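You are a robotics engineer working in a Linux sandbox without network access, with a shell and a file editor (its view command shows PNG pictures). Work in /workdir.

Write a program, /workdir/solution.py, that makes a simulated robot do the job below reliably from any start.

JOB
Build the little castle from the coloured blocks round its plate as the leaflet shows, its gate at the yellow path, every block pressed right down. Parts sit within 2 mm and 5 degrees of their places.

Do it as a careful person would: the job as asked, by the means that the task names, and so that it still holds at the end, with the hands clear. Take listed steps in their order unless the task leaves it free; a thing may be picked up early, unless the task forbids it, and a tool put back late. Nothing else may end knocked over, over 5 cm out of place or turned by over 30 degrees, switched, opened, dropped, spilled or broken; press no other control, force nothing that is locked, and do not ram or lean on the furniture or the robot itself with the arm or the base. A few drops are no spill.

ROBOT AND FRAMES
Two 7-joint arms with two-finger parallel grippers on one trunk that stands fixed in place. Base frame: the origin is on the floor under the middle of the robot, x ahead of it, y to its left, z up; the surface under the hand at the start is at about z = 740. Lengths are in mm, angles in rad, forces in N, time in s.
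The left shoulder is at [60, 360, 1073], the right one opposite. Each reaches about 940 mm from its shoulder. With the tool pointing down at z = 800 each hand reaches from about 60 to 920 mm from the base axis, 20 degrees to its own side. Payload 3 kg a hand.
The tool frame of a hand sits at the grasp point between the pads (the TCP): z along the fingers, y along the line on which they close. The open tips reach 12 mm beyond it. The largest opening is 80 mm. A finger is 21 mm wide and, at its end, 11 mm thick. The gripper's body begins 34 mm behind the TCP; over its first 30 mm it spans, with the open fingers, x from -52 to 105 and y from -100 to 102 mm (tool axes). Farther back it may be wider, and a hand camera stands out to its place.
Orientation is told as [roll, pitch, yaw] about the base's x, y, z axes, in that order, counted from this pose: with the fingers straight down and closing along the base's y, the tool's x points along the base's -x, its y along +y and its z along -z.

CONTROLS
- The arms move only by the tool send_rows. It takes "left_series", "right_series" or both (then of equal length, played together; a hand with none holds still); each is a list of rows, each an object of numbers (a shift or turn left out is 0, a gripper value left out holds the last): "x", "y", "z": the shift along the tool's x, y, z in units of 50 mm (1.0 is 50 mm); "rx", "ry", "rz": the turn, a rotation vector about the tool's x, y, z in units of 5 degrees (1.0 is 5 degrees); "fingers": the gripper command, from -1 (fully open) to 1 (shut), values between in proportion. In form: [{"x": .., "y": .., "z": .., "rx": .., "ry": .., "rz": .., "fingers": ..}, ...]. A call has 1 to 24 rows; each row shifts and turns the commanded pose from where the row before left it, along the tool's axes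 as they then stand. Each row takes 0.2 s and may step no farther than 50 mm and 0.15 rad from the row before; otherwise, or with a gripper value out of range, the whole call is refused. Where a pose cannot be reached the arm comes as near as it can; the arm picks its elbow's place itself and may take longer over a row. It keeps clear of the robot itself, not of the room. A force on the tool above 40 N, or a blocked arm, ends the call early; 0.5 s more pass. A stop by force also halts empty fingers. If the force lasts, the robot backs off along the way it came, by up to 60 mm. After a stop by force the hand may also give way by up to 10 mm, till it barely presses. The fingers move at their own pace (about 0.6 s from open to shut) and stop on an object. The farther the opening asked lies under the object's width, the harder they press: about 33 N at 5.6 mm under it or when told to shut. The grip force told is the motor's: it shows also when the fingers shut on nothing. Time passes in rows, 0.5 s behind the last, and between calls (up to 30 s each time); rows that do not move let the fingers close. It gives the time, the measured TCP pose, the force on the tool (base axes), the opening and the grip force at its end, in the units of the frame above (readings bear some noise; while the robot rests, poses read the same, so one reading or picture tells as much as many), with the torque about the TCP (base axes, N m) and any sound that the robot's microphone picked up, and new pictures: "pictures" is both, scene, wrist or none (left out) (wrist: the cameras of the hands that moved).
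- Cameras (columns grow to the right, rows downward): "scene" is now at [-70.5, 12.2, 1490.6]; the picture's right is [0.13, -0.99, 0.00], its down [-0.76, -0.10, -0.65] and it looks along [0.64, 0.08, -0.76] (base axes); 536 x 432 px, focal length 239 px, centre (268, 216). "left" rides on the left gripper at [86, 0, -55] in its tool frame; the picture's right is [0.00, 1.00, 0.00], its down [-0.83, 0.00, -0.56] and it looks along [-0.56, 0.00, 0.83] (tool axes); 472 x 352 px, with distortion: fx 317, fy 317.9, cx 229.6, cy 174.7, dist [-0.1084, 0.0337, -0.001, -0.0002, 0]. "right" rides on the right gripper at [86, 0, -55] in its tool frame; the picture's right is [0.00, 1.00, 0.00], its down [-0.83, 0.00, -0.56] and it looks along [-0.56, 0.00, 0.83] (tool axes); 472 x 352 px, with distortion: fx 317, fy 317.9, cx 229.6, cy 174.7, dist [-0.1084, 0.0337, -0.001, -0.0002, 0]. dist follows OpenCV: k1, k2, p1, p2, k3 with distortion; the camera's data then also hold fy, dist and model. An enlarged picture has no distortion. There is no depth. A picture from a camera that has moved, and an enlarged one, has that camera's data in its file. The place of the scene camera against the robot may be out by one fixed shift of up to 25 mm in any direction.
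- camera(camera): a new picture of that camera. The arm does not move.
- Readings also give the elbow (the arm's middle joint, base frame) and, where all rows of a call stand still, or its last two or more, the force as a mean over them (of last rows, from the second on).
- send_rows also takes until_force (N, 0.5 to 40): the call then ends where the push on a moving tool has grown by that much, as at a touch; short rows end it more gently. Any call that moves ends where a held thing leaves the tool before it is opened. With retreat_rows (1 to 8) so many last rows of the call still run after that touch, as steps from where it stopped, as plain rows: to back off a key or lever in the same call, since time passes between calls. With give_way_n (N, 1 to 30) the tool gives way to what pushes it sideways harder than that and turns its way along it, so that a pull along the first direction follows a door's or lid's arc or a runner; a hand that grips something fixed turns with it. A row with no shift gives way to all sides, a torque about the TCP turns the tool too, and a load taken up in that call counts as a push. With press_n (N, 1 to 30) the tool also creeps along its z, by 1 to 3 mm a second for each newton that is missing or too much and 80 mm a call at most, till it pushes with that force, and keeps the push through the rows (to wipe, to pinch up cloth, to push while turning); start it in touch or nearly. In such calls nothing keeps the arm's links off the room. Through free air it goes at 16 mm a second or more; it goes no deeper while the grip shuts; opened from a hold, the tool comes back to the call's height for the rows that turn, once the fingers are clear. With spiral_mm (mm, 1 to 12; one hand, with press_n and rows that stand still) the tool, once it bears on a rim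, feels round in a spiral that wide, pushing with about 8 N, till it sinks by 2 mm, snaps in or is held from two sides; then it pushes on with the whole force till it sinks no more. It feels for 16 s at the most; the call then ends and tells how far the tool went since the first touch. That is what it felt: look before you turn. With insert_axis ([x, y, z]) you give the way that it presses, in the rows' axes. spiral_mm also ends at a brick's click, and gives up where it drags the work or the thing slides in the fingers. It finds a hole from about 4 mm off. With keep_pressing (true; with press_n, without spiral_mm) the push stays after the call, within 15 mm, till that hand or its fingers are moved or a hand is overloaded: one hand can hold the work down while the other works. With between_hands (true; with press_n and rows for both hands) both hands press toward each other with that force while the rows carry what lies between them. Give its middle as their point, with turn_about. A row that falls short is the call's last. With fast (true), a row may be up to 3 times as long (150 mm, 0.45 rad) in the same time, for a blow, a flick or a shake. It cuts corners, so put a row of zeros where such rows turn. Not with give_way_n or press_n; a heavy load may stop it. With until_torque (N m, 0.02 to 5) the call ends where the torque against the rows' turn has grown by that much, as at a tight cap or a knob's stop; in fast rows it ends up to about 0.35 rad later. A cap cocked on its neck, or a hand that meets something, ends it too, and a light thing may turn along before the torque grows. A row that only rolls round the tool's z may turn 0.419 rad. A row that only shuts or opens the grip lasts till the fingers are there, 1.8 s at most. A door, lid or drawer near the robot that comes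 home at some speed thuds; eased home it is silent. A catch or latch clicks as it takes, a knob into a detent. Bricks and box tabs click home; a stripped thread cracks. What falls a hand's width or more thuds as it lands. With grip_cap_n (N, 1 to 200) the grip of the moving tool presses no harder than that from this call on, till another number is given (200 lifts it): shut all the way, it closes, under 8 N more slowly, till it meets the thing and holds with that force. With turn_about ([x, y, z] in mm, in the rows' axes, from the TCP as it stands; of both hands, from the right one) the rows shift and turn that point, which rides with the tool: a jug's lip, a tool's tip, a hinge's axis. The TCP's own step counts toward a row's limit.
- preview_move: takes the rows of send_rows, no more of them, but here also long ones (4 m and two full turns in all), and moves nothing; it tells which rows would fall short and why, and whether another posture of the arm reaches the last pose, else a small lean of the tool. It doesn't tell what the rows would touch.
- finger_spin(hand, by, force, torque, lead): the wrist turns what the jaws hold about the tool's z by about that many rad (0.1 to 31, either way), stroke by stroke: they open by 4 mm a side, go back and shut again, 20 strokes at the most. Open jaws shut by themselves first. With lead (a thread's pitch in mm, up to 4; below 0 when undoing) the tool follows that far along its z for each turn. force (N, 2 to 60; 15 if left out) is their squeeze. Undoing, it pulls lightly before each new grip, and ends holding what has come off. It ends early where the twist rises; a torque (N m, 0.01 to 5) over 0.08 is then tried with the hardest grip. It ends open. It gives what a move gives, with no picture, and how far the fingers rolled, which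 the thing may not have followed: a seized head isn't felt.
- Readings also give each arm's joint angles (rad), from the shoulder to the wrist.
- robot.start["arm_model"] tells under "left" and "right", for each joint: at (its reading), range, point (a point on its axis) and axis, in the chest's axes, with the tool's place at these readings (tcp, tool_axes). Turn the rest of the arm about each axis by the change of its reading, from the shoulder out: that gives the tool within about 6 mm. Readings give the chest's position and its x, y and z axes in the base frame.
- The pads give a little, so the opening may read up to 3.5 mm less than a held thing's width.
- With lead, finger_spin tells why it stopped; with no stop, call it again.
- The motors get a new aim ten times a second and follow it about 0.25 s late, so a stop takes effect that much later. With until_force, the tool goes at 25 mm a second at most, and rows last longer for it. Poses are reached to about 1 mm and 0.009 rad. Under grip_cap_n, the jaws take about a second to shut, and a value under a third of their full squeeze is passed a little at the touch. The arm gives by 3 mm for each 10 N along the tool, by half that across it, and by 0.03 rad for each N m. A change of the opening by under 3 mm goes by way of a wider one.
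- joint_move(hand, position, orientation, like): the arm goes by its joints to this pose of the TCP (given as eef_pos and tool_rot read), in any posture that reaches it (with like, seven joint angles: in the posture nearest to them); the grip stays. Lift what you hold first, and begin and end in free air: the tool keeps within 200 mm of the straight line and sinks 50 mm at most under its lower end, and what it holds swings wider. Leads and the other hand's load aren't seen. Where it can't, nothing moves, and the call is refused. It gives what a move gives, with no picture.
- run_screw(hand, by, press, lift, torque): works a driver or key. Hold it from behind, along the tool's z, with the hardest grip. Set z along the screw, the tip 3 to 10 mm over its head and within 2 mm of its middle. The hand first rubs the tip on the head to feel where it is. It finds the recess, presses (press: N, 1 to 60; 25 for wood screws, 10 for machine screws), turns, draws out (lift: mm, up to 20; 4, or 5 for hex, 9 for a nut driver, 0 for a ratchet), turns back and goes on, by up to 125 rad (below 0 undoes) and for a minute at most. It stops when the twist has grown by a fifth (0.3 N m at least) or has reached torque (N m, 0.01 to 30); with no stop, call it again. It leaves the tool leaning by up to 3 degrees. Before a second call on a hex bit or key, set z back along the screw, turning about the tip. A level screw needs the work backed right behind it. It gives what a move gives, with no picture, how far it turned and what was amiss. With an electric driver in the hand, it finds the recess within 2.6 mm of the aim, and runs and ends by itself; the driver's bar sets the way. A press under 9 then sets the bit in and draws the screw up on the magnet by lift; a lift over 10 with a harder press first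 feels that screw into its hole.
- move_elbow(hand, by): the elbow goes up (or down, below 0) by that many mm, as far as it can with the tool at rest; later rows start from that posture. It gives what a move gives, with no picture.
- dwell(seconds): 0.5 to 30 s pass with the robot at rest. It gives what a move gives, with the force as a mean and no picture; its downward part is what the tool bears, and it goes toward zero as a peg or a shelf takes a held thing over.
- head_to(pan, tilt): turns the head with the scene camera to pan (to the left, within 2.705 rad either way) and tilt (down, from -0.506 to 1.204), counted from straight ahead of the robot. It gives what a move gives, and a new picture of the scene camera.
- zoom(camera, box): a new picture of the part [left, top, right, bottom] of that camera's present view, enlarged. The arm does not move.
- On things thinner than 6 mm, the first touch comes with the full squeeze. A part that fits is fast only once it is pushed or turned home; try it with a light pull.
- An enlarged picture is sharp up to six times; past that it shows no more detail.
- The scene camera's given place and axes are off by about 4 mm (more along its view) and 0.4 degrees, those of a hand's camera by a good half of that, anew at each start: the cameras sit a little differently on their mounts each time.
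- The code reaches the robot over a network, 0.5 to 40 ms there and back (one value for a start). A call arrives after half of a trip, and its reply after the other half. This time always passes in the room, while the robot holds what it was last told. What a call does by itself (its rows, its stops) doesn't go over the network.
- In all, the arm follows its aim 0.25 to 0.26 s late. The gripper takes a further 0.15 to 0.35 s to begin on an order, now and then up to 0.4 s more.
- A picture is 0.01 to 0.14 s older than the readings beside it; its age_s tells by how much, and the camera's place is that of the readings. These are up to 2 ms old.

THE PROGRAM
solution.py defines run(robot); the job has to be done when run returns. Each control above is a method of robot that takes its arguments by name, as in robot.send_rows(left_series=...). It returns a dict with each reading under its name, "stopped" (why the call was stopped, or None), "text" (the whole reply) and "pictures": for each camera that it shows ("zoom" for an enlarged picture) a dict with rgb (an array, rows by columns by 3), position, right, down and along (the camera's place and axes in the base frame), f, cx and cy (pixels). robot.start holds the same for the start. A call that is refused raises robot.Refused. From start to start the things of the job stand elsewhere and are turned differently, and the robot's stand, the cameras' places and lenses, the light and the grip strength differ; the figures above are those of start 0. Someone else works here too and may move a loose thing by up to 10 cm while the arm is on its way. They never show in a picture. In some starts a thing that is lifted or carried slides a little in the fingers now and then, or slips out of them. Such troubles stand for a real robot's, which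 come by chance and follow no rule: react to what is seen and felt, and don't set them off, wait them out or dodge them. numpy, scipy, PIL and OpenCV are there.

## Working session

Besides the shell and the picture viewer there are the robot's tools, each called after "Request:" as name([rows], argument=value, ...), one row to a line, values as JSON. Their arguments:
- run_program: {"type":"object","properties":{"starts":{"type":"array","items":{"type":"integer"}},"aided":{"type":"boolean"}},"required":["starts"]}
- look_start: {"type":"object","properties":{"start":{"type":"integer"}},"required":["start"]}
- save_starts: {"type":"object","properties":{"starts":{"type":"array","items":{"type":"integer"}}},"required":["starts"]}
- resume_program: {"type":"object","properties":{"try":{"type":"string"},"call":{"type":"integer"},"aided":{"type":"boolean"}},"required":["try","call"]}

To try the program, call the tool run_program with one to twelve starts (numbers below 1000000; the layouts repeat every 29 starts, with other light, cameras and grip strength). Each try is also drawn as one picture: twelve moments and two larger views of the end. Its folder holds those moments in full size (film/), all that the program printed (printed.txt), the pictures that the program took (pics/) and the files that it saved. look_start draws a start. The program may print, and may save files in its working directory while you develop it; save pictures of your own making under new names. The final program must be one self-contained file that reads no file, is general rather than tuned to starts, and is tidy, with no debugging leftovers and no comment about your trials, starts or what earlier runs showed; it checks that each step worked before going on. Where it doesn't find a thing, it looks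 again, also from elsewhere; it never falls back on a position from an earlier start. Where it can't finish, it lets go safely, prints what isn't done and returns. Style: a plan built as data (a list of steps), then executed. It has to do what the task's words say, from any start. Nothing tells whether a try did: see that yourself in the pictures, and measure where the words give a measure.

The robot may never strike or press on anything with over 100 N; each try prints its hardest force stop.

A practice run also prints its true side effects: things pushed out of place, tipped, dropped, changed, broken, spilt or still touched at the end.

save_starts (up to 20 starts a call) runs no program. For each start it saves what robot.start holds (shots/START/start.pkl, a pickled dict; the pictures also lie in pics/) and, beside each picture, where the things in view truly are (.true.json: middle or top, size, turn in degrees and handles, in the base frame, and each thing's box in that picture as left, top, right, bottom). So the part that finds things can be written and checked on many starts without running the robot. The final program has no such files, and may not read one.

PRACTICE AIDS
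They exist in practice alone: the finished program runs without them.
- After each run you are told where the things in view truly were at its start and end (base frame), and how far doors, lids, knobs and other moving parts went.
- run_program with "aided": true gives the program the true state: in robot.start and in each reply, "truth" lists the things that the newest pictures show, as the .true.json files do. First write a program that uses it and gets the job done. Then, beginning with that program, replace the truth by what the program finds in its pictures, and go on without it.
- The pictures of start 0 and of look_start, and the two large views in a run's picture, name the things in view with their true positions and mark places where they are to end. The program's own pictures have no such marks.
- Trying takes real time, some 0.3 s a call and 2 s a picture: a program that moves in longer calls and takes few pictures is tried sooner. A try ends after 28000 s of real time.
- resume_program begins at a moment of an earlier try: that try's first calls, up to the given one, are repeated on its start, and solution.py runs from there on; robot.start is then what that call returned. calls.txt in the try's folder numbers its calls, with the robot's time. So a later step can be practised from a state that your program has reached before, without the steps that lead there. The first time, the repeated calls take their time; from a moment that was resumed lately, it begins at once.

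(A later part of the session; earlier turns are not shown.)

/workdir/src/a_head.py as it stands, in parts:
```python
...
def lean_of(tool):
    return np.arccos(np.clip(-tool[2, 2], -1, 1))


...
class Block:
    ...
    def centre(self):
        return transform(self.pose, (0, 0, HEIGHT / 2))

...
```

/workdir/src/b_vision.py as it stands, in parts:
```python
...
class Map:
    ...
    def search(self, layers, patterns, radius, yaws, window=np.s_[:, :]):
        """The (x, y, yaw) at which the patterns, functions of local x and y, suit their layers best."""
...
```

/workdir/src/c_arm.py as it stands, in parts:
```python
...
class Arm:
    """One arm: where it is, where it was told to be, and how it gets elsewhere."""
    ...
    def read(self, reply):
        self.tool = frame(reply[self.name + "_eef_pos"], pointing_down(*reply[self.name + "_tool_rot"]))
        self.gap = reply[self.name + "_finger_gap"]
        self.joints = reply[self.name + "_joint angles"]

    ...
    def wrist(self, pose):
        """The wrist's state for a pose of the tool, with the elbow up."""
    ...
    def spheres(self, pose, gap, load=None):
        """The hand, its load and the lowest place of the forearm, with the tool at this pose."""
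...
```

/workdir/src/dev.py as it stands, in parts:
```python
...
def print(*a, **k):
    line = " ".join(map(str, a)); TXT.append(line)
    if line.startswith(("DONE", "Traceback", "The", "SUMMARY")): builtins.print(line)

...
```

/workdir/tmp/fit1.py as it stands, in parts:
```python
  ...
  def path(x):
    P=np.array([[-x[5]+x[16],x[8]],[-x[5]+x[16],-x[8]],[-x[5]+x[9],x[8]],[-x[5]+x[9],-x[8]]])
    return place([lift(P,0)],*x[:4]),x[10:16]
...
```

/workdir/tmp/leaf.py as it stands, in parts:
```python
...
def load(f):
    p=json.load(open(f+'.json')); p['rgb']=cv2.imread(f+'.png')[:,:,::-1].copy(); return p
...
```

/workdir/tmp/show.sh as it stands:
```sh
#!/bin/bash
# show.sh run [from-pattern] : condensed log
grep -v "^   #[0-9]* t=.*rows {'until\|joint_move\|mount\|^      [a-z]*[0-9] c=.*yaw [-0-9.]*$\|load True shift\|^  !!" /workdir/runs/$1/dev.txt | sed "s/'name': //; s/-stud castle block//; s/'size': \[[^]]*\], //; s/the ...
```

```bash
cd /workdir && for s in 58 61 66; do echo "=== $s"; tmp/show.sh 020_start$s 230 | grep -v "confirm\|release\|tamp\|^==\|FINAL" | awk '{k=$0; gsub(/[-0-9.]+/,"",k); if (c[k]++<3) print}' | head -42; done
```

```text
=== 58
calibrate 1.4s views [4, 4] plate [488.24  39.87 749.16] yaw -0.15 (rough [484.  40. 749.] 0.0)
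#50 survey 26.3s: 17 loose, leaflet [796.73  10.99 742.  ] yaw -1.0
 #53 RELAY 21.9s left blue2 c=[630.1 153.4 769. ] yaw 87.0 grasp [ 0.   0.  35.5] lean 0/0 open 56 -> blue2 c=[654.9 159.9 769. ] yaw 180.0
 #69 RELAY 15.7s right yellow1 c=[608.7 -95.6 769. ] yaw 162.4 grasp [-4.51  0.   35.47] lean 8/7 open 56 -> yellow1 c=[ 554.9 -360.1  769. ] yaw 120.0
  #242 DROP yellow2 at [476.57 -15.44 923.26] (plate [-11.53 -55.35 174.1 ])
Step 4, yellow 2-stud block: dropped.
   doubtful: ['blue2 c=[683.8  33.3 769. ] yaw 99.1', 'yellow2 c=[609.2  51.4 769. ] yaw -2.2', 'yellow1 c=[598.5  26.5 769. ] yaw 159.3']
   #262 spot yellow 2.3s [607.69  42.79 774.39]
   #274 spot yellow 0.6s [608.72  43.35 767.64]
   #274 stray 6.0s 5 views yellow2 c=[608.2  40.4 761.6] yaw -0.4 tilt 89 z=[-0.   -1.    0.01] | truth two-s d=[ 0.2 -0.6  0.6] dyaw -0.4 tilt 90
   #274 spot blue 2.3s [681.99  33.4  776.  ]
   #285 spot blue 0.5s [682.53  32.93 770.34]
   #285 stray 6.5s 5 views blue2 c=[683.2  33.2 769. ] yaw 99.8 | truth two-s d=[0.2 0.2 0. ] dyaw -0.2 tilt 0
#285 survey 40.5s: 11 loose, leaflet [796.57  11.15 742.  ] yaw -1.0
      yellow2 c=[608.2  40.4 761.6] yaw -0.4 tilt 89 z=[-0.   -1.    0.01]
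      TRUE ODD {'two', 'centre': [608.0, 41.0, 761.0], 'yaw': 180.0, 'tilt': 90, 'foot_top_z': [740.0, 783.0]}
 #285 DRAG 4.4s yellow2 c=[608.2  40.4 761.6] yaw -0.4 tilt 89 z=[-0.   -1.    0.01] (array([63.64, 63.64,  0.  ]), 'right', np.float64(0.0))
   #291 t=670.2 right 19 rows {'press_n': 5, 'insert_axis': [0.0, 0.0, 1.0]} -> [672.5 104.4 784.6] [0.0, 0.002, 2.093] F=[-1.7 -0.3  4.7] gap 0.0 elbow z 1134 | 
   doubtful: ['blue2 c=[699.4  34.3 769. ] yaw 77.9', 'yellow2 c=[655.   84.8 769. ] yaw -179.9']
   #311 spot yellow 2.3s [655.35  84.41 771.38]
   #323 stray 5.1s 5 views yellow2 c=[656.1  83.4 756. ] yaw 1.0 tilt 90 z=[ 0.02 -1.    0.  ] | truth two-s d=[0.1 0.4 0. ] dyaw -0.0 tilt 90
   #323 spot blue 2.0s [695.85  35.63 779.65]
   #334 spot blue 0.5s [696.26  35.62 771.64]
   #334 stray 5.1s 5 views blue2 c=[698.3  34.4 769. ] yaw -101.8 | truth two-s d=[ 0.3  0.4 -0. ] dyaw 0.2 tilt 0
#334 survey 34.7s: 11 loose, leaflet [797.12  11.14 742.  ] yaw -1.0
      yellow2 c=[656.1  83.4 756. ] yaw 1.0 tilt 90 z=[ 0.02 -1.    0.  ]
      TRUE ODD {'two', 'centre': [656.0, 83.0, 756.0], 'yaw': -179.0, 'tilt': 90, 'foot_top_z': [740.0, 773.0]}
 #335 RELAY 6.4s left yellow2 c=[656.1  83.4 756. ] yaw 1.0 tilt 90 z=[ 0.02 -1.    0.  ] grasp [ 0.  11.5 32. ] lean 0/0 open 80 -> yellow2 c=[759.4 387.7 756. ] yaw 150.0 tilt 90 z=[0.5  0.87 0.  ]
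 #353 RELAY 2.7s left yellow2 c=[759.4 387.7 756. ] yaw 150.0 tilt 90 z=[0.5  0.87 0.  ] grasp [ 0.   11.03 33.75] lean 30/60 open 80 -> yellow2 c=[774.9 439.9 769. ] yaw 180.0
  #401 DROP yellow2 at [462.83 193.08 933.79] (plate [-25.8  153.14 184.64])
Step 4, yellow 2-stud block: dropped.
   #403 t=923.2 left 4 rows  -> [464.3 122.6 974.5] [0.002, -0.002, 3.138] F=[-0.4  0.   0.5] gap 80.0 elbow z 1394 | 
      text: heard: thud, thud
   doubtful: ['yellow1 c=[384.3 325.6 769. ] yaw -134.6']
   #422 spot yellow 2.1s [383.74 325.47 769.36]
   #433 spot yellow 0.4s [385.11 324.92 767.76]
   #433 stray 8.3s 4 views yellow1 c=[383.8 325.1 769. ] yaw 44.3 | truth one-s d=[-0.2 -0.9  0. ] dyaw -0.7 tilt 0
   #433 spot yellow 2.1s None
   doubtful: ['yellow1 c=[384.5 325.5 769. ] yaw 132.8']
   #464 spot yellow 6.8s [383.87 325.12 768.  ]
   #474 spot yellow 0.4s [385.27 325.32 767.47]
   #474 stray 9.3s 4 views yellow1 c=[384.  325.3 769. ] yaw -45.4 | truth one-s d=[-0.  -0.7  0. ] dyaw -0.4 tilt 0
=== 61
calibrate 1.4s views [4, 4] plate [ 488.27 -159.78  749.12] yaw 0.09 (rough [ 488. -160.  749.] 0.0)
#52 survey 28.6s: 17 loose, leaflet [ 729.57 -220.59  742.  ] yaw 0.3
 #53 RELAY 16.9s right blue2 c=[ 681.3 -168.3  769. ] yaw 90.6 grasp [ 0.   -0.46 35.47] lean 7/7 open 80 -> blue2 c=[ 775.  -539.8  769. ] yaw 150.0
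 #68 RELAY 17.3s right yellow2 c=[644.9 -57.6 769. ] yaw 91.8 grasp [-0.   0.  35.5] lean 0/0 open 56 -> yellow2 c=[ 655.  -279.8  769. ] yaw 30.0
Step 2, blue 3-stud block: the block, or something near it, is not where it was.
   doubtful: ['yellow2 c=[619.6 -13.8 769. ] yaw 96.6']
   #92 spot yellow 2.4s [618.3  -14.51 773.68]
   #105 spot yellow 0.5s [620.33 -12.84 768.54]
   #105 stray 6.3s 5 views yellow2 c=[618.9 -13.8 769. ] yaw -83.4 | truth two-s d=[-0.1  0.2  0. ] dyaw -0.4 tilt 0
#105 survey 37.5s: 17 loose, leaflet [ 729.64 -221.37  742.  ] yaw 0.5
 #106 RELAY 15.0s right yellow1 c=[ 598.7 -351.4  769. ] yaw 78.2 grasp [ 0.   0.  35.5] lean 0/0 open 56 -> yellow1 c=[ 655.  -299.8  769. ] yaw 60.0
 #121 RELAY 21.3s right yellow2 c=[618.9 -13.8 769. ] yaw -83.4 grasp [ 0.   0.  35.5] lean 0/0 open 56 -> yellow2 c=[655.  -19.8 769. ] yaw -150.0
 #167 RELAY 13.5s left blue3 c=[725.1  76.6 769. ] yaw 23.2 grasp [-37.51   0.    35.47] lean 7/7 open 56 -> blue3 c=[755.  140.2 769. ] yaw -120.0
  #221 DROP red3 at [ 539.84 -125.29  882.69] (plate [ 51.62  34.41 133.56])
Step 3, red 3-stud block: dropped.
   doubtful: ['red1 c=[ 361.  -121.6  769. ] yaw 179.1', 'red3 c=[ 383.  -146.5  769. ] yaw 86.7']
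   #241 spot red 2.0s [ 383.49 -148.87  787.69]
   #255 spot red 0.5s [ 376.29 -147.95  766.34]
   #255 stray 6.5s 5 views red3 c=[ 372.9 -148.   761.3] yaw -85.0 tilt 107 z=[-0.95 -0.09 -0.3 ] | truth three d=[-0.1 -0.   0.3] dyaw 0.0 tilt 108
#255 survey 36.3s: 15 loose, leaflet [ 729.23 -220.34  742.  ] yaw 0.5
      red3 c=[ 372.9 -148.   761.3] yaw -85.0 tilt 107 z=[-0.95 -0.09 -0.3 ]
      TRUE ODD {'three', 'centre': [373.0, -148.0, 761.0], 'yaw': 95.0, 'tilt': 108, 'foot_top_z': [736.0, 785.0]}
 #255 DRAG 0.1s red3 c=[ 372.9 -148.   761.3] yaw -85.0 tilt 107 z=[-0.95 -0.09 -0.3 ] None
 #258 RELAY 4.9s left red3 c=[ 372.9 -148.   761.3] yaw -85.0 tilt 107 z=[-0.95 -0.09 -0.3 ] grasp [-0.   6.5 29. ] lean 17/0 open 66 -> red3 c=[439.5 272.4 756. ] yaw 30.0 tilt 90 z=[ 0.5  -0.87  0.  ]
 #276 RELAY 1.9s right red3 c=[439.5 272.4 756. ] yaw 30.0 tilt 90 z=[ 0.5  -0.87  0.  ] grasp [-1.34  6.23 29.  ] lean 23/68 open 80 -> red3 c=[459.5 268.  789. ] yaw 60.0 tilt 90 z=[0.5  0.87 0.  ]
   #286 t=759.6 right 11 rows  -> [355.7 118.  908.1] [-0.662, 0.731, 1.846] F=[0.3 0.8 0.1] gap 56.9 elbow z 1324 | 
      text: right hand out of reach, approached as far as the arm can: row 1 (row 1: the arm would meet the other arm; short by 1.0 mm and 0.087 rad)
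Step 3, red 3-stud block: a pose is out of reach.
   #287 t=760.3 right 4 rows  -> [355.7 118.  908.1] [-0.662, 0.731, 1.846] F=[ 0.  -0.4 -0.8] gap 56.9 elbow z 1324 | 
      text: right hand out of reach, approached as far as the arm can: row 1 (row 1: the arm would meet the other arm; short by 10.0 mm and 0.0 rad)
   #289 t=767.0 right 10 rows  -> [359.2 120.8 892.6] [-0.558, 0.915, 2.011] F=[-0.8 -0.5 -0.2] gap 56.9 elbow z 1256 | 
      text: right hand out of reach, approached as far as the arm can: row 5 (row 5: the arm would meet the other arm; short by 27.0 mm and 0.087 rad)
Step 3, red 3-stud block: a pose is out of reach.
   #290 t=767.8 right 4 rows  -> [359.3 120.7 892.7] [-0.559, 0.915, 2.008] F=[ 0.6  0.2 -0.2] gap 56.9 elbow z 1256 | 
Step 3, red 3-stud block: no clear way for the right hand.
Step 3, red 3-stud block: no clear way for the right hand.
   doubtful: ['red1 c=[445.5 261.2 769. ] yaw 149.0', 'red1 c=[466.4 288.5 769. ] yaw 150.0']
   #320 spot red 2.3s [448.13 265.77 781.6 ]
   #332 spot red 0.5s [456.85 265.98 791.03]
   #332 stray 5.8s 5 views red3 c=[457.6 269.  789. ] yaw 59.6 tilt 90 z=[0.51 0.86 0.  ] | truth three d=[-0.4 -0.   0. ] dyaw 3.6 tilt 90
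#332 survey 35.2s: 15 loose, leaflet [ 729.7  -220.19  742.  ] yaw 0.4
      red3 c=[457.6 269.  789. ] yaw 59.6 tilt 90 z=[0.51 0.86 0.  ]
=== 66
calibrate 1.5s views [4, 4] plate [ 488.38 -159.85  749.09] yaw 0.26 (rough [ 488. -160.  749.] 0.0)
#53 survey 28.0s: 17 loose, leaflet [ 782.33 -247.02  742.  ] yaw -5.0
 #54 RELAY 18.1s right blue2 c=[375.6 -12.1 769. ] yaw 84.3 grasp [-0.   0.  35.5] lean 0/0 open 56 -> blue2 c=[ 635.1 -579.8  769. ] yaw 30.0
 #70 RELAY 19.9s right blue2 c=[ 606.5 -258.4  769. ] yaw 79.7 grasp [ 0.   0.  35.5] lean 0/0 open 80 -> blue2 c=[ 755.1 -599.8  769. ] yaw 60.0
 #89 RELAY 32.4s left yellow1 c=[451.   30.8 769. ] yaw -112.2 grasp [-0.   0.  35.5] lean 0/0 open 56 -> yellow1 c=[635.1 -19.8 769. ] yaw -60.0
  #114 DROP blue3 at [ 448.47 -245.11  860.09] (plate [-40.29 -85.08 111.01])
Step 2, blue 3-stud block: dropped.
   #134 spot blue 2.2s [ 459.92 -216.22  792.75]
   #144 spot blue 0.6s [ 460.76 -220.6   789.18]
   #144 stray 6.9s 5 views blue3 c=[ 457.6 -220.4  796.9] yaw 176.3 | truth three d=[-0.4 -0.4  0.9] dyaw 0.3 tilt 0
#144 survey 36.4s: 17 loose, leaflet [ 781.93 -248.36  742.  ] yaw -5.0
 #144 DRAG 4.5s blue3 c=[ 457.6 -220.4  796.9] yaw 176.3 (array([-23.29,  86.93,   0.  ]), 'left', np.float64(0.0))
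   #151 t=431.0 left 19 rows {'press_n': 5, 'insert_axis': [0.0, 0.0, 1.0]} -> [ 434.5 -132.8  810.1] [0.0, -0.002, 0.0] F=[0.3 0.3 0.6] gap 0.0 elbow z 1265 | 
   #171 spot blue 2.3s [ 447.47 -199.59  783.97]
   #181 spot blue 0.6s [ 447.97 -198.96  781.32]
   #181 stray 7.0s 5 views blue3 c=[ 449.6 -198.8  788.7] yaw -179.5 tilt 19 z=[-0.04  0.32  0.95] | truth three d=[0.6 0.2 0.7] dyaw 0.5 tilt 20
#181 survey 37.3s: 17 loose, leaflet [ 782.38 -247.37  742.  ] yaw -5.1
      blue3 c=[ 449.6 -198.8  788.7] yaw -179.5 tilt 19 z=[-0.04  0.32  0.95]
      TRUE ODD {'three', 'centre': [449.0, -199.0, 788.0], 'yaw': 0.0, 'tilt': 20, 'foot_top_z': [754.0, 823.0]}
 #182 RELAY 16.6s right blue3 c=[ 449.6 -198.8  788.7] yaw -179.5 tilt 19 z=[-0.04  0.32  0.95] grasp [37.05  0.   35.5 ] lean 19/0 open 56 -> blue3 c=[ 435.1 -759.8  769. ] yaw 0.0
  #236 DROP blue3 at [ 502.59 -157.45  869.87] (plate [ 14.22   2.33 120.78])
Step 2, blue 3-stud block: dropped.
   #256 spot blue 2.1s [ 520.8  -176.36  792.16]
   #266 stray 5.9s 5 views blue3 c=[ 506.3 -178.3  797. ] yaw -179.8 | truth three d=[ 0.3 -0.3  1. ] dyaw 0.2 tilt 0
 #267 RELAY 13.1s right blue3 c=[ 506.3 -178.3  797. ] yaw -179.8 grasp [-0.   0.  35.5] lean 0/0 open 56 -> blue3 c=[ 495.1 -719.8  769. ] yaw 0.0
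  #319 DROP red3 at [ 471.23 -251.21  881.49] (plate [-17.56 -91.29 132.4 ])
Step 3, red 3-stud block: dropped.
   doubtful: ['red3 c=[ 370.6 -225.9  769. ] yaw 61.4']
   #339 spot red 2.3s [ 372.59 -229.95  772.51]
   #349 spot red 0.5s [ 375.89 -224.28  769.76]
   #349 stray 6.2s 5 views red3 c=[ 370.4 -224.8  763.2] yaw 43.6 tilt 95 z=[-0.68  0.73 -0.09] | truth three d=[0.4 0.2 1.2] dyaw -0.4 tilt 96
      red3 c=[ 370.4 -224.8  763.2] yaw 43.6 tilt 95 z=[-0.68  0.73 -0.09]
      TRUE ODD {'three', 'centre': [370.0, -225.0, 762.0], 'yaw': -136.0, 'tilt': 96, 'foot_top_z': [738.0, 786.0]}
 #353 RELAY 64.2s right red3 c=[ 370.4 -224.8  763.2] yaw 43.6 tilt 95 z=[-0.68  0.73 -0.09] grasp [34.75 -6.03 29.  ] lean 25/60 open 80 -> red3 c=[ 467.3 -724.3  789. ] yaw 30.0 tilt 90 z=[-0.87 -0.5   0.  ]
   #363 t=969.2 right 5 rows  -> [ 396.4 -663.   898.8] [0.003, -1.049, 2.093] F=[ 0.3  0.2 -0.7] gap 57.3 elbow z 1287 | stopped in row 2 (right hand): the arm was blocked; 
      text: the right wrist leant on something, up to 14 N / stops so far: 1
Step 3, red 3-stud block: stopped in row 2 (right hand): the arm was blocked; .
   #365 t=974.0 right 13 rows  -> [ 402.1 -661.4  939.2] [0.005, -1.049, 2.073] F=[-0.5  0.1  0.7] gap 57.3 elbow z 1301 | stopped in row 4 (right hand): the arm was blocked (hand on something outside); 
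      text: the right wrist leant on something, up to 45 N / hardest press of base, trunk or arm so far: 45 N / stops so far: 2
Step 3, red 3-stud block: stopped in row 4 (right hand): the arm was blocked (hand on something outside); .
   #367 t=978.7 right 13 rows  -> [ 405.8 -660.2  978. ] [0.005, -1.046, 2.059] F=[ 0.6 -0.3  0.1] gap 57.3 elbow z 1313 | stopped in row 3 (right hand): the arm was blocked (hand on something outside); 
      text: the right wrist leant on something, up to 46 N / hardest press of base, trunk or arm so far: 46 N / stops so far: 3
```

View /workdir/runs/020_start66/film.png

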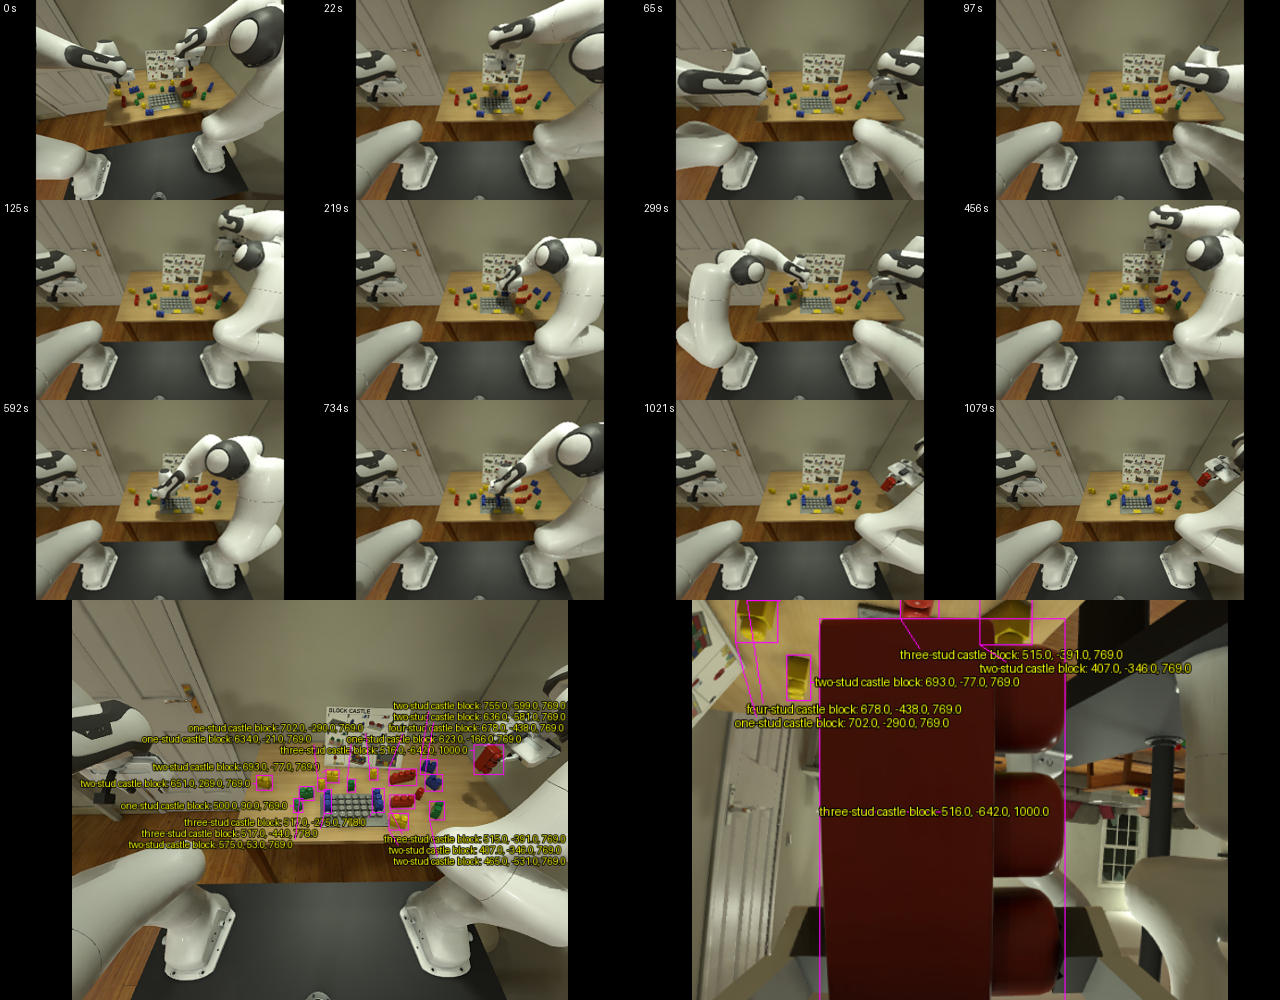

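```bash
cd /workdir && for s in 58 61 66 68 69 76; do echo "=== $s"; grep -h "leant\|blocked\|thud" runs/020_start$s/dev.txt | cut -c1-200 | head -5; done; ls shots/0 shots/0/pics; cat shots/3/pics/000_scene.true.json | python3 -c "
import json,sys
d=json.load(sys.stdin); print(d.keys()); print([t['name'] for t in d['things']])"
```

```text
=== 58
      text: heard: thud, thud
   #646 t=1522.8 right 24 rows {'until_force': 4} -> [ 738.7 -446.8  783.8] [-0.028, 1.03, 1.55] F=[ 0.2  0.7 -0.7] gap 65.1 elbow z 1136 | stopped in row 15 (right hand): the arm was blocked (forearm
      text: the right forearm leant on something, up to 41 N / hardest press of base, trunk or arm so far: 41 N / stops so far: 1
  !! #646 feel: stopped in row 15 (right hand): the arm was blocked (forearm on something outside); the commanded pose is now the measured one
  !! #646 put_down: stopped in row 15 (right hand): the arm was blocked (forearm on something outside); the commanded pose is now the measured one
=== 61
   #473 t=1212.2 right 24 rows  -> [ 638.8 -665.4  852.9] [0.797, 0.405, -0.793] F=[ 0.3  0.  -0.3] gap 32.0 elbow z 1230 | stopped in row 8 (right hand): the arm was blocked (hand on something outsid
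      text: the right wrist leant on something, up to 47 N / hardest press of base, trunk or arm so far: 45 N / stops so far: 1
  !! #473 put_down: stopped in row 8 (right hand): the arm was blocked (hand on something outside); the commanded pose is now the measured one
Step 4, green 1-stud block: stopped in row 8 (right hand): the arm was blocked (hand on something outside); the commanded pose is now the measured one.
   #475 t=1217.1 right 16 rows  -> [ 640.6 -659.3  874.7] [0.611, 0.796, -1.27] F=[ 0.6 -0.4 -0.1] gap 32.0 elbow z 1243 | stopped in row 10 (right hand): the arm was blocked (hand on something outsid
=== 66
   #363 t=969.2 right 5 rows  -> [ 396.4 -663.   898.8] [0.003, -1.049, 2.093] F=[ 0.3  0.2 -0.7] gap 57.3 elbow z 1287 | stopped in row 2 (right hand): the arm was blocked; the commanded pose is now 
      text: the right wrist leant on something, up to 14 N / stops so far: 1
  !! #363 put_down: stopped in row 2 (right hand): the arm was blocked; the commanded pose is now the measured one
Step 3, red 3-stud block: stopped in row 2 (right hand): the arm was blocked; the commanded pose is now the measured one.
   #365 t=974.0 right 13 rows  -> [ 402.1 -661.4  939.2] [0.005, -1.049, 2.073] F=[-0.5  0.1  0.7] gap 57.3 elbow z 1301 | stopped in row 4 (right hand): the arm was blocked (hand on something outside
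=== 68
      text: heard: thud, thud
=== 69
      text: heard: thud
      text: the right wrist leant on something, up to 36 N / hardest press of base, trunk or arm so far: 35 N
=== 76
      text: heard: thud
   #551 t=1290.5 right 24 rows {'until_force': 4} -> [ 770.2 -492.   818.8] [-0.026, 1.049, 1.548] F=[-0.2  0.4 -0.2] gap 32.1 elbow z 1094 | stopped in row 5 (right hand): the arm was blocked (forear
      text: the right forearm leant on something, up to 53 N / hardest press of base, trunk or arm so far: 53 N / stops so far: 1
  !! #551 feel: stopped in row 5 (right hand): the arm was blocked (forearm on something outside); the commanded pose is now the measured one
  !! #551 put_down: stopped in row 5 (right hand): the arm was blocked (forearm on something outside); the commanded pose is now the measured one
shots/0:
pics
start.pkl

shots/0/pics:
000_left.json
000_left.png
000_left.true.json
000_right.json
000_right.png
000_right.true.json
000_scene.json
000_scene.png
000_scene.true.json
dict_keys(['time_s', 'things'])
['three-stud castle block', 'three-stud castle block', 'three-stud castle block', 'three-stud castle block', 'two-stud castle block', 'two-stud castle block', 'one-stud castle block', 'one-stud castle block', 'two-stud castle block', 'two-stud castle block', 'four-stud castle block', 'two-stud castle block', 'two-stud castle block', 'one-stud castle block', 'one-stud castle block', 'two-stud castle block']
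```

```bash
cd /workdir/tmp && cat > t20.py <<'EOF'
import sys,pickle,glob,re; sys.path.insert(0,'/workdir')
from off import *
class R: pass
for run in sorted(glob.glob('/workdir/runs/016_*')+glob.glob('/workdir/runs/019_*')+glob.glob('/workdir/runs/020_*')):
    log=pickle.load(open(run+'/log.pkl','rb')); r0=R(); r0.start=log[0][2]
    m=re.search(r'plate \[\s*([-\d.]+)\s+([-\d.]+)',open(run+'/dev.txt').read()); px,py=float(m[1]),float(m[2])
    a=Arm(r0,'right'); rows=[]; hits=[]
    for n,(name,kw,r) in enumerate(log):
        if name!='send_rows' or isinstance(r,str) or 'right_series' not in kw: continue
        a.read(r); sp=a.spheres(a.tool,80); hy=(sp[:,1]-sp[:,3]).min()-py
        rows.append((r['right_elbow'][1]-py,hy,n,lean_of(a.tool),a.joints[2],(sp[:,0]+sp[:,3]).max()-px))
        if 'leant' in r['text'] and len(hits)<2: hits.append((n,re.search(r'the right (\w+) leant',r['text'])[1],np.round(np.array(r['right_elbow'])-(0,py,0)).tolist(),round(hy),np.round(a.joints,2).tolist(),a.wrist(a.tool).centre.round().tolist()))
    rows=np.array(rows); i=rows[:,0].argmin()
    print(run[-12:],round(px),round(py),'elbow %.0f (#%d lean %.2f q3 %.2f) hand %.0f xmax %.0f'%(rows[i,0],rows[i,2],rows[i,3],rows[i,4],rows[:,1].min(),rows[:,5].max()))
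    for h in hits: print('     ',h)
EOF
python3 t20.py
```

```text
s/016_start0 488 40 elbow -537 (#314 lean 0.00 q3 -0.68) hand -624 xmax 417
s/016_start1 488 -10 elbow -539 (#114 lean 0.00 q3 -2.25) hand -573 xmax 355
/016_start10 588 -110 elbow -321 (#289 lean 0.01 q3 -0.52) hand -555 xmax 327
/016_start11 588 -60 elbow -404 (#430 lean 0.00 q3 -0.60) hand -551 xmax 329
/016_start12 588 -60 elbow -363 (#497 lean 0.00 q3 -0.49) hand -535 xmax 358
/016_start15 588 -10 elbow -395 (#500 lean 0.00 q3 -0.44) hand -604 xmax 293
/016_start17 588 -60 elbow -325 (#45 lean 0.25 q3 -0.02) hand -524 xmax 305
/016_start18 438 -60 elbow -356 (#236 lean 0.00 q3 -0.47) hand -558 xmax 354
s/016_start2 488 -60 elbow -339 (#478 lean 0.00 q3 -0.43) hand -567 xmax 352
s/016_start3 488 -160 elbow -319 (#175 lean 0.01 q3 -0.03) hand -603 xmax 367
s/016_start5 438 -160 elbow -370 (#334 lean 0.00 q3 -2.42) hand -503 xmax 373
s/016_start8 488 -160 elbow -321 (#128 lean 0.00 q3 -0.02) hand -601 xmax 348
/019_start29 488 40 elbow -472 (#28 lean 0.00 q3 2.04) hand -625 xmax 346
/019_start32 488 -160 elbow -342 (#235 lean 1.03 q3 -0.16) hand -677 xmax 352
/019_start37 488 -160 elbow -330 (#163 lean 0.00 q3 0.05) hand -601 xmax 352
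/019_start39 588 -110 elbow -348 (#128 lean 0.00 q3 0.08) hand -568 xmax 263
/019_start40 588 -60 elbow -433 (#269 lean 0.00 q3 1.99) hand -551 xmax 313
/019_start47 438 -60 elbow -374 (#150 lean 0.00 q3 0.07) hand -558 xmax 354
/020_start58 488 40 elbow -486 (#696 lean 1.03 q3 -0.13) hand -751 xmax 365
      (646, 'forearm', [341.0, -242.0, 1136.0], -505, [0.69, 1.19, -0.79, 1.53, -0.36, 0.88, -1.07], [684.0, -306.0, 950.0])
      (647, 'forearm', [336.0, -244.0, 1167.0], -505, [0.72, 1.11, -0.82, 1.58, -0.39, 0.89, -1.1], [680.0, -305.0, 987.0])
/020_start61 488 -160 elbow -467 (#470 lean 0.53 q3 0.71) hand -753 xmax 404
      (473, 'wrist', [226.0, -431.0, 1230.0], -740, [-1.09, 0.84, 0.5, 1.61, 0.53, 1.09, -0.05], [536.0, -747.0, 1035.0])
      (475, 'wrist', [228.0, -423.0, 1243.0], -742, [-1.06, 0.78, 0.45, 1.64, 0.69, 1.13, 0.42], [527.0, -750.0, 1046.0])
/020_start66 488 -160 elbow -383 (#363 lean 1.05 q3 0.01) hand -751 xmax 375
      (363, 'wrist', [227.0, -383.0, 1287.0], -751, [-0.84, 0.61, 0.01, 1.74, 0.19, 1.83, -2.98], [452.0, -788.0, 1077.0])
      (364, 'wrist', [216.0, -374.0, 1306.0], -750, [-0.84, 0.54, 0.01, 1.73, 0.19, 1.9, -2.96], [451.0, -788.0, 1118.0])
/020_start68 588 -110 elbow -371 (#159 lean 0.01 q3 1.99) hand -584 xmax 317
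/020_start69 588 -60 elbow -492 (#620 lean 0.67 q3 0.60) hand -752 xmax 402
      (675, 'wrist', [291.0, -477.0, 1221.0], -752, [-0.76, 0.86, 0.36, 1.45, 0.71, 1.06, 0.46], [627.0, -661.0, 1051.0])
      (676, 'wrist', [281.0, -471.0, 1240.0], -752, [-0.76, 0.79, 0.36, 1.46, 0.72, 1.1, 0.5], [624.0, -662.0, 1088.0])
/020_start76 438 -60 elbow -545 (#318 lean 0.81 q3 1.23) hand -723 xmax 438
      (551, 'forearm', [343.0, -141.0, 1094.0], -448, [0.74, 1.38, -1.04, 1.43, 0.0, 0.87, -1.35], [709.0, -345.0, 977.0])
      (552, 'forearm', [338.0, -134.0, 1120.0], -448, [0.76, 1.3, -1.07, 1.48, -0.02, 0.87, -1.38], [705.0, -343.0, 1015.0])
```

```bash
cd /workdir && for s in 68 69 76; do echo "=== $s"; tmp/show.sh 020_start$s 200 | grep -v "confirm\|release\|tamp\|^==\|FINAL\|spot \|survey\|TRUE ODD\|^      [a-z]*[0-9] c=\|doubtful\|calibrate" | awk '{k=$0; gsub(/[-0-9. ]+/,"",k); if (c[k]++<2) print}' | head -40; done
```

```text
=== 68
 #53 RELAY 16.9s right yellow2 c=[ 495.6 -276.9  769. ] yaw 153.1 grasp [-0.   0.  35.5] lean 0/0 open 56 -> yellow2 c=[ 795.  -409.8  769. ] yaw 60.0
Step 2, blue 3-stud block: the block, or something near it, is not where it was.
   #87 stray 6.4s 5 views yellow2 c=[ 495.3 -276.6  769. ] yaw -26.6 | truth two-s d=[0.3 0.4 0. ] dyaw 0.4 tilt 0
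 #88 RELAY 16.9s right yellow1 c=[ 691.2 -287.3  769. ] yaw 83.4 grasp [ 0.   0.  35.5] lean 0/0 open 56 -> yellow1 c=[ 795.  -409.8  769. ] yaw 150.0
  #129 DROP blue3 at [710.66 -56.72 872.45] (plate [122.44  52.89 123.42])
Step 2, blue 3-stud block: dropped.
   #162 stray 6.8s 5 views blue3 c=[711.5 -34.7 781.2] yaw -7.8 tilt 17 z=[ 0.28 -0.05  0.96] | truth three d=[ 0.5  0.3 -0.8] dyaw 0.2 tilt 16
 #162 DRAG 3.7s blue3 c=[711.5 -34.7 781.2] yaw -7.8 tilt 17 z=[ 0.28 -0.05  0.96] (array([63.64, 63.64,  0.  ]), 'left', np.float64(0.0))
   #169 t=489.8 left 19 rows {'press_n': 5, 'insert_axis': [0.0, 0.0, 1.0]} -> [774.   30.4 796.4] [0.0, -0.002, -0.002] F=[-0.2 -0.2 -0.3] gap 0.0 elbow z 1112 | 
   #198 stray 7.3s 5 views blue3 c=[740.4 -26.9 769. ] yaw 167.0 | truth three d=[ 0.4  0.1 -0. ] dyaw 0.0 tilt 0
  #261 DROP red3 at [583.97  -7.57 882.34] (plate [ -4.19 102.22 133.31])
Step 3, red 3-stud block: dropped.
   #263 t=693.1 left 4 rows  -> [530.  -52.5 924.1] [-0.011, -0.002, -1.569] F=[ 0.7 -0.3 -0.9] gap 79.7 elbow z 1310 | 
      text: heard: thud, thud
Step 3, red 3-stud block: no such block is to be seen.
Step 3, red 3-stud block: no such block is to be seen.
Not done: step 3, red 3-stud block.
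Not done: step 4, green 1-stud block.
Not done: step 4, green 1-stud block.
Not done: step 4, yellow 2-stud block.
Not done: step 4, yellow 2-stud block.
Not done: step 6, red 4-stud block.
Not done: step 7, blue 2-stud block.
Not done: step 7, blue 2-stud block.
SUMMARY mishaps 33, not done 14
DONE calls 1827 sim 4104 s real 4522 s cpu 1606 s
=== 69
 #53 RELAY 16.8s right red1 c=[ 677. -235.  769.] yaw 109.1 grasp [ 0.  -8.  35.5] lean 0/0 open 56 -> red1 c=[ 675.1 -320.   769. ] yaw 90.0
 #68 RELAY 17.7s left blue2 c=[602.5 131.9 769. ] yaw 115.1 grasp [ 0.   0.  35.5] lean 0/0 open 56 -> blue2 c=[795.1 300.  769. ] yaw 90.0
Step 2, blue 3-stud block: the block, or something near it, is not where it was.
   #102 stray 6.2s 5 views blue2 c=[601.7 132.4 769. ] yaw 115.4 | truth two-s d=[-0.3  0.4  0. ] dyaw 0.4 tilt 0
 #105 RELAY 14.0s right yellow1 c=[ 601.9 -239.2  769. ] yaw 155.4 grasp [ 0.  -8.  35.5] lean 0/0 open 56 -> yellow1 c=[ 615.1 -580.   769. ] yaw 150.0
 #121 RELAY 17.4s left blue2 c=[601.7 132.4 769. ] yaw 115.4 grasp [ 0.   0.  35.5] lean 0/0 open 56 -> blue2 c=[795.1 300.  769. ] yaw 180.0
  #143 DROP blue3 at [576.11 -82.19 862.87] (plate [-12.33 -22.16 113.81])
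Step 2, blue 3-stud block: dropped.
   #176 stray 6.6s 5 views blue3 c=[564.  -94.5 796.4] yaw 179.9 | truth three d=[-0.   0.5  0.4] dyaw -0.1 tilt 0
 #176 DRAG 4.1s blue3 c=[564.  -94.5 796.4] yaw 179.9 (array([90.,  0.,  0.]), 'right', np.float64(0.0))
   #183 t=521.5 right 18 rows {'press_n': 5, 'insert_axis': [0.0, 0.0, 1.0]} -> [654.3 -94.1 834.8] [0.002, 0.0, 0.0] F=[-0.3 -0.6  2.5] gap 0.0 elbow z 1281 | 
   #214 stray 6.2s 5 views blue3 c=[588.8 -94.1 796.5] yaw -179.8 | truth three d=[-0.2 -0.1  0.5] dyaw 0.2 tilt 0
 #215 RELAY 14.5s right blue3 c=[588.8 -94.1 796.5] yaw -179.8 grasp [-0.   0.  35.5] lean 1/0 open 56 -> blue3 c=[ 735.1 -660.   769. ] yaw 0.0
 #358 RELAY 7.5s right green1 c=[ 821.3 -111.4  769. ] yaw 112.4 grasp [ 0.    8.46 35.47] lean 8/8 open 56 -> green1 c=[ 775.1 -180.   769. ] yaw 60.0
 #411 RELAY 2.1s None yellow2 c=[845.3 -36.7 769. ] yaw 72.9
 #411 blockers 1.7s ['blue2 c=[751.  -32.3 769. ] yaw 122.5']
 #412 RELAY blocker 15.2s right blue2 c=[751.  -32.3 769. ] yaw 122.5 grasp [-0.   0.  35.5] lean 0/0 open 56 -> blue2 c=[ 715.1 -440.   769. ] yaw 0.0
 #430 RELAY 5.7s right yellow2 c=[845.3 -36.7 769. ] yaw 72.9 grasp [ 0.    1.75 35.03] lean 30/30 open 80 -> yellow2 c=[ 775.1 -180.   769. ] yaw -150.0
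  #458 DROP yellow2 at [552.72 -38.02 911.33] (plate [-35.64  22.06 162.27])
   #459 t=1099.8 right 4 rows  -> [ 561.5 -107.6  912.3] [0.005, 0.004, 0.004] F=[0.3 0.4 0.4] gap 79.8 elbow z 1355 | 
      text: heard: thud
Step 4, yellow 2-stud block: dropped.
   #491 stray 6.3s 5 views yellow2 c=[911.4 257.2 769. ] yaw 48.2 | truth two-s d=[0.4 0.2 0. ] dyaw 0.2 tilt 0
   #506 stray 6.2s 5 views yellow2 c=[556.3 -48.9 796.6] yaw -179.4 tilt 3 z=[-0.02 -0.05  1.  ] | truth two-s d=[0.3 0.1 0.6] dyaw 0.6 tilt 3
 #507 RELAY 16.1s right yellow2 c=[556.3 -48.9 796.6] yaw -179.4 tilt 3 z=[-0.02 -0.05  1.  ] grasp [ 0.   0.  35.5] lean 3/0 open 80 -> yellow2 c=[ 755.1 -580.   769. ] yaw 60.0
  #564 DROP green2 at [ 549.68 -191.75  913.74] (plate [ -38.98 -131.67  164.67])
Step 5, green 2-stud block: dropped.
   #594 stray 6.6s 5 views green2 c=[548.3 -60.1 794.8] yaw -89.9 tilt 179 z=[ 0.    0.01 -1.  ] | truth two-s d=[ 0.3 -0.1 -1.2] dyaw 0.1 tilt 180
 #595 RELAY 23.2s right green2 c=[548.3 -60.1 794.8] yaw -89.9 tilt 179 z=[ 0.    0.01 -1.  ] grasp [-0.46  0.   16.53] lean 7/7 open 56 -> green2 c=[ 755.1 -580.   769. ] yaw 90.0 tilt 180 z=[ 0. -0.
 #612 RELAY 1.5s right green2 c=[ 755.1 -580.   769. ] yaw 90.0 tilt 180 z=[ 0. -0. -1.] grasp [-2.13  0.    5.22] lean 38/52 open 56 -> green2 c=[ 739.6 -652.2  772.6] yaw 60.0 tilt 90 z=[0.5  0.87 0
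   #620 t=1487.3 right 24 rows  -> [ 751.9 -588.7  866.2] [0.203, -0.641, 1.169] F=[-0.2  0.2  0.1] gap 0.0 elbow z 1157 | stopped in row 10 (right hand): the held thing left the tool; 
Step 5, green 2-stud block: stopped in row 10 (right hand): the held thing left the tool; .
   #652 stray 5.8s 5 views yellow2 c=[911.4 257.5 769. ] yaw 48.1 | truth two-s d=[0.4 0.5 0. ] dyaw 0.1 tilt 0
   #664 stray 6.4s 5 views green2 c=[ 665.5 -574.3  756. ] yaw 85.3 tilt 90 z=[ 1.   -0.08  0.  ] | truth two-s d=[ 0.5 -0.3  0. ] dyaw 0.3 tilt 90
 #665 RELAY 1.3s right green2 c=[ 665.5 -574.3  756. ] yaw 85.3 tilt 90 z=[ 1.   -0.08  0.  ] grasp [ 0.   11.03 33.75] lean 30/60 open 80 -> green2 c=[ 755.1 -580.   769. ] yaw 150.0
   #675 t=1627.6 right 24 rows  -> [ 743.1 -578.3  876.6] [0.612, 0.677, -1.171] F=[-0.2  0.   1.3] gap 0.0 elbow z 1221 | stopped in row 9 (right hand): the held thing left the tool; 
      text: the right wrist leant on something, up to 36 N / hardest press of base, trunk or arm so far: 35 N
Step 5, green 2-stud block: stopped in row 9 (right hand): the held thing left the tool; .
 #706 RELAY 0.7s None green2 c=[ 925.4 -531.   756. ] yaw -162.6 tilt 90 z=[-0.3   0.95  0.  ]
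 #706 blockers 0.8s []
=== 76
 #53 RELAY 22.9s left blue2 c=[465.  137.2 769. ] yaw 98.7 grasp [ 0.   0.  35.5] lean 0/0 open 56 -> blue2 c=[665.1  80.2 769. ] yaw 120.0
 #70 RELAY 15.4s right yellow2 c=[ 344.9 -233.5  769. ] yaw 177.2 grasp [-21.01   0.    35.47] lean 7/7 open 56 -> yellow2 c=[ 565.1 -439.8  769. ] yaw 180.0
 #88 RELAY 17.9s left yellow2 c=[547.6 107.  769. ] yaw 94.2 grasp [ 0.   0.  35.5] lean 0/0 open 56 -> yellow2 c=[705.1 300.2 769. ] yaw 180.0
Step 2, blue 3-stud block: the block came down on something.
  #133 DROP blue3 at [ 438.32 -235.4   887.19] (plate [   0.3  -175.59  138.04])
Step 2, blue 3-stud block: dropped.
   #167 stray 6.7s 5 views blue3 c=[ 349.2 -145.4  769.9] yaw 51.4 tilt 107 z=[-0.7   0.65 -0.3 ] | truth three d=[0.2 0.6 0.9] dyaw -0.6 tilt 108
 #167 DRAG 0.1s blue3 c=[ 349.2 -145.4  769.9] yaw 51.4 tilt 107 z=[-0.7   0.65 -0.3 ] None
 #168 RELAY 3.5s right blue3 c=[ 349.2 -145.4  769.9] yaw 51.4 tilt 107 z=[-0.7   0.65 -0.3 ] grasp [35.78 -5.13 29.  ] lean 42/38 open 80 -> blue3 c=[ 756.1 -419.8  789. ] yaw 0.0 tilt 90 z=[-1.  0. 
 #185 RELAY 2.2s right blue3 c=[ 756.1 -419.8  789. ] yaw 0.0 tilt 90 z=[-1.  0.  0.] grasp [40.08  0.   33.75] lean 30/60 open 56 -> blue3 c=[ 765.1 -499.8  769. ] yaw -120.0
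  #245 DROP blue3 at [540.73  94.18 888.25] (plate [102.04 154.2  139.1 ])
Step 2, blue 3-stud block: dropped.
   #277 stray 6.3s 5 views blue3 c=[552.6 182.8 769. ] yaw 144.1 tilt 180 z=[ 0.  0. -1.] | truth three d=[ 0.6  0.8 -0. ] dyaw 0.1 tilt 180
   #288 stray 5.5s 5 views green2 c=[504.4 261.4 769. ] yaw -77.1 | truth two-s d=[0.4 0.4 0. ] dyaw -0.1 tilt 0
 #289 RELAY 2.4s left blue3 c=[552.6 182.8 769. ] yaw 144.1 tilt 180 z=[ 0.  0. -1.] grasp [-38.8    0.    16.97] lean 30/60 open 56 -> blue3 c=[617.3 195.7 789. ] yaw -150.0 tilt 90 z=[-0.87 -0.5   0
 #308 RELAY 2.5s right blue3 c=[617.3 195.7 789. ] yaw -150.0 tilt 90 z=[-0.87 -0.5   0.  ] grasp [-39.83   0.    34.13] lean 38/52 open 56 -> blue3 c=[ 765.1 -419.8  769. ] yaw 90.0
Step 3, red 3-stud block: the block, or something near it, is not where it was.
   #396 stray 6.7s 5 views red3 c=[491.5 309.4 769. ] yaw -164.9 | truth three d=[ 0.5  0.4 -0. ] dyaw 0.1 tilt 0
  #484 DROP green1 at [535.42  34.13 921.72] (plate [ 96.85  94.15 172.58])
   #485 t=1135.8 right 4 rows  -> [524.1 -34.3 920.1] [-0.007, -0.007, -3.142] F=[ 0.  -0.4 -0.4] gap 79.9 elbow z 1353 | 
      text: heard: thud
Step 4, green 1-stud block: dropped.
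   #519 stray 6.0s 5 views green1 c=[589.4 -75.7 756. ] yaw 14.5 tilt 90 z=[ 0.25 -0.97  0.  ] | truth one-s d=[0.4 0.3 0. ] dyaw 0.5 tilt 90
 #520 RELAY 8.0s right green1 c=[589.4 -75.7 756. ] yaw 14.5 tilt 90 z=[ 0.25 -0.97  0.  ] grasp [-0.91  6.38 29.  ] lean 15/15 open 80 -> green1 c=[ 756.1 -419.8  756. ] yaw -90.0 tilt 90 z=[-1.  0. 
 #536 RELAY 1.2s right green1 c=[ 756.1 -419.8  756. ] yaw -90.0 tilt 90 z=[-1.  0.  0.] grasp [ 0.   11.03 33.75] lean 30/60 open 56 -> green1 c=[ 765.1 -499.8  769. ] yaw 0.0
      text: the right forearm leant on something, up to 53 N / hardest press of base, trunk or arm so far: 53 N / stops so far: 1
Step 4, green 1-stud block: stopped in row 5 (right hand): the arm was blocked (forearm on something outside); .
      text: the right forearm leant on something, up to 44 N / hardest press of base, trunk or arm so far: 53 N / stops so far: 2
Step 4, green 1-stud block: stopped in row 6 (right hand): the arm was blocked (forearm on something outside); .
      text: hardest press of base, trunk or arm so far: 53 N / stops so far: 3
   #607 stray 8.3s 5 views red4 c=[ 652.4 -268.6  769. ] yaw -112.8 | truth four- d=[ 0.4 -0.6 -0. ] dyaw -0.8 tilt 0
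      text: hardest press of base, trunk or arm so far: 53 N / stops so far: 3
  #667 DROP yellow2 at [467.34  -5.68 913.23] (plate [ 28.85  54.2  164.08])
   #668 t=1536.5 right 4 rows  -> [448.4 -71.4 913.7] [0.005, -0.003, -0.009] F=[ 0.4  0.3 -0.7] gap 79.7 elbow z 1381 | 
      text: heard: thud / hardest press of base, trunk or arm so far: 53 N / stops so far: 3
Step 4, yellow 2-stud block: dropped.
   #702 stray 6.4s 5 views yellow2 c=[466.6 -16.  797. ] yaw 179.8 | truth two-s d=[-0.4  0.   1. ] dyaw -0.2 tilt 0
 #702 RELAY 14.2s None yellow2 c=[466.6 -16.  797. ] yaw 179.8
 #702 blockers 9.6s []
 #702 DRAG 4.0s yellow2 c=[466.6 -16.  797. ] yaw 179.8 (array([90.,  0.,  0.]), 'left', np.float64(0.0))
```

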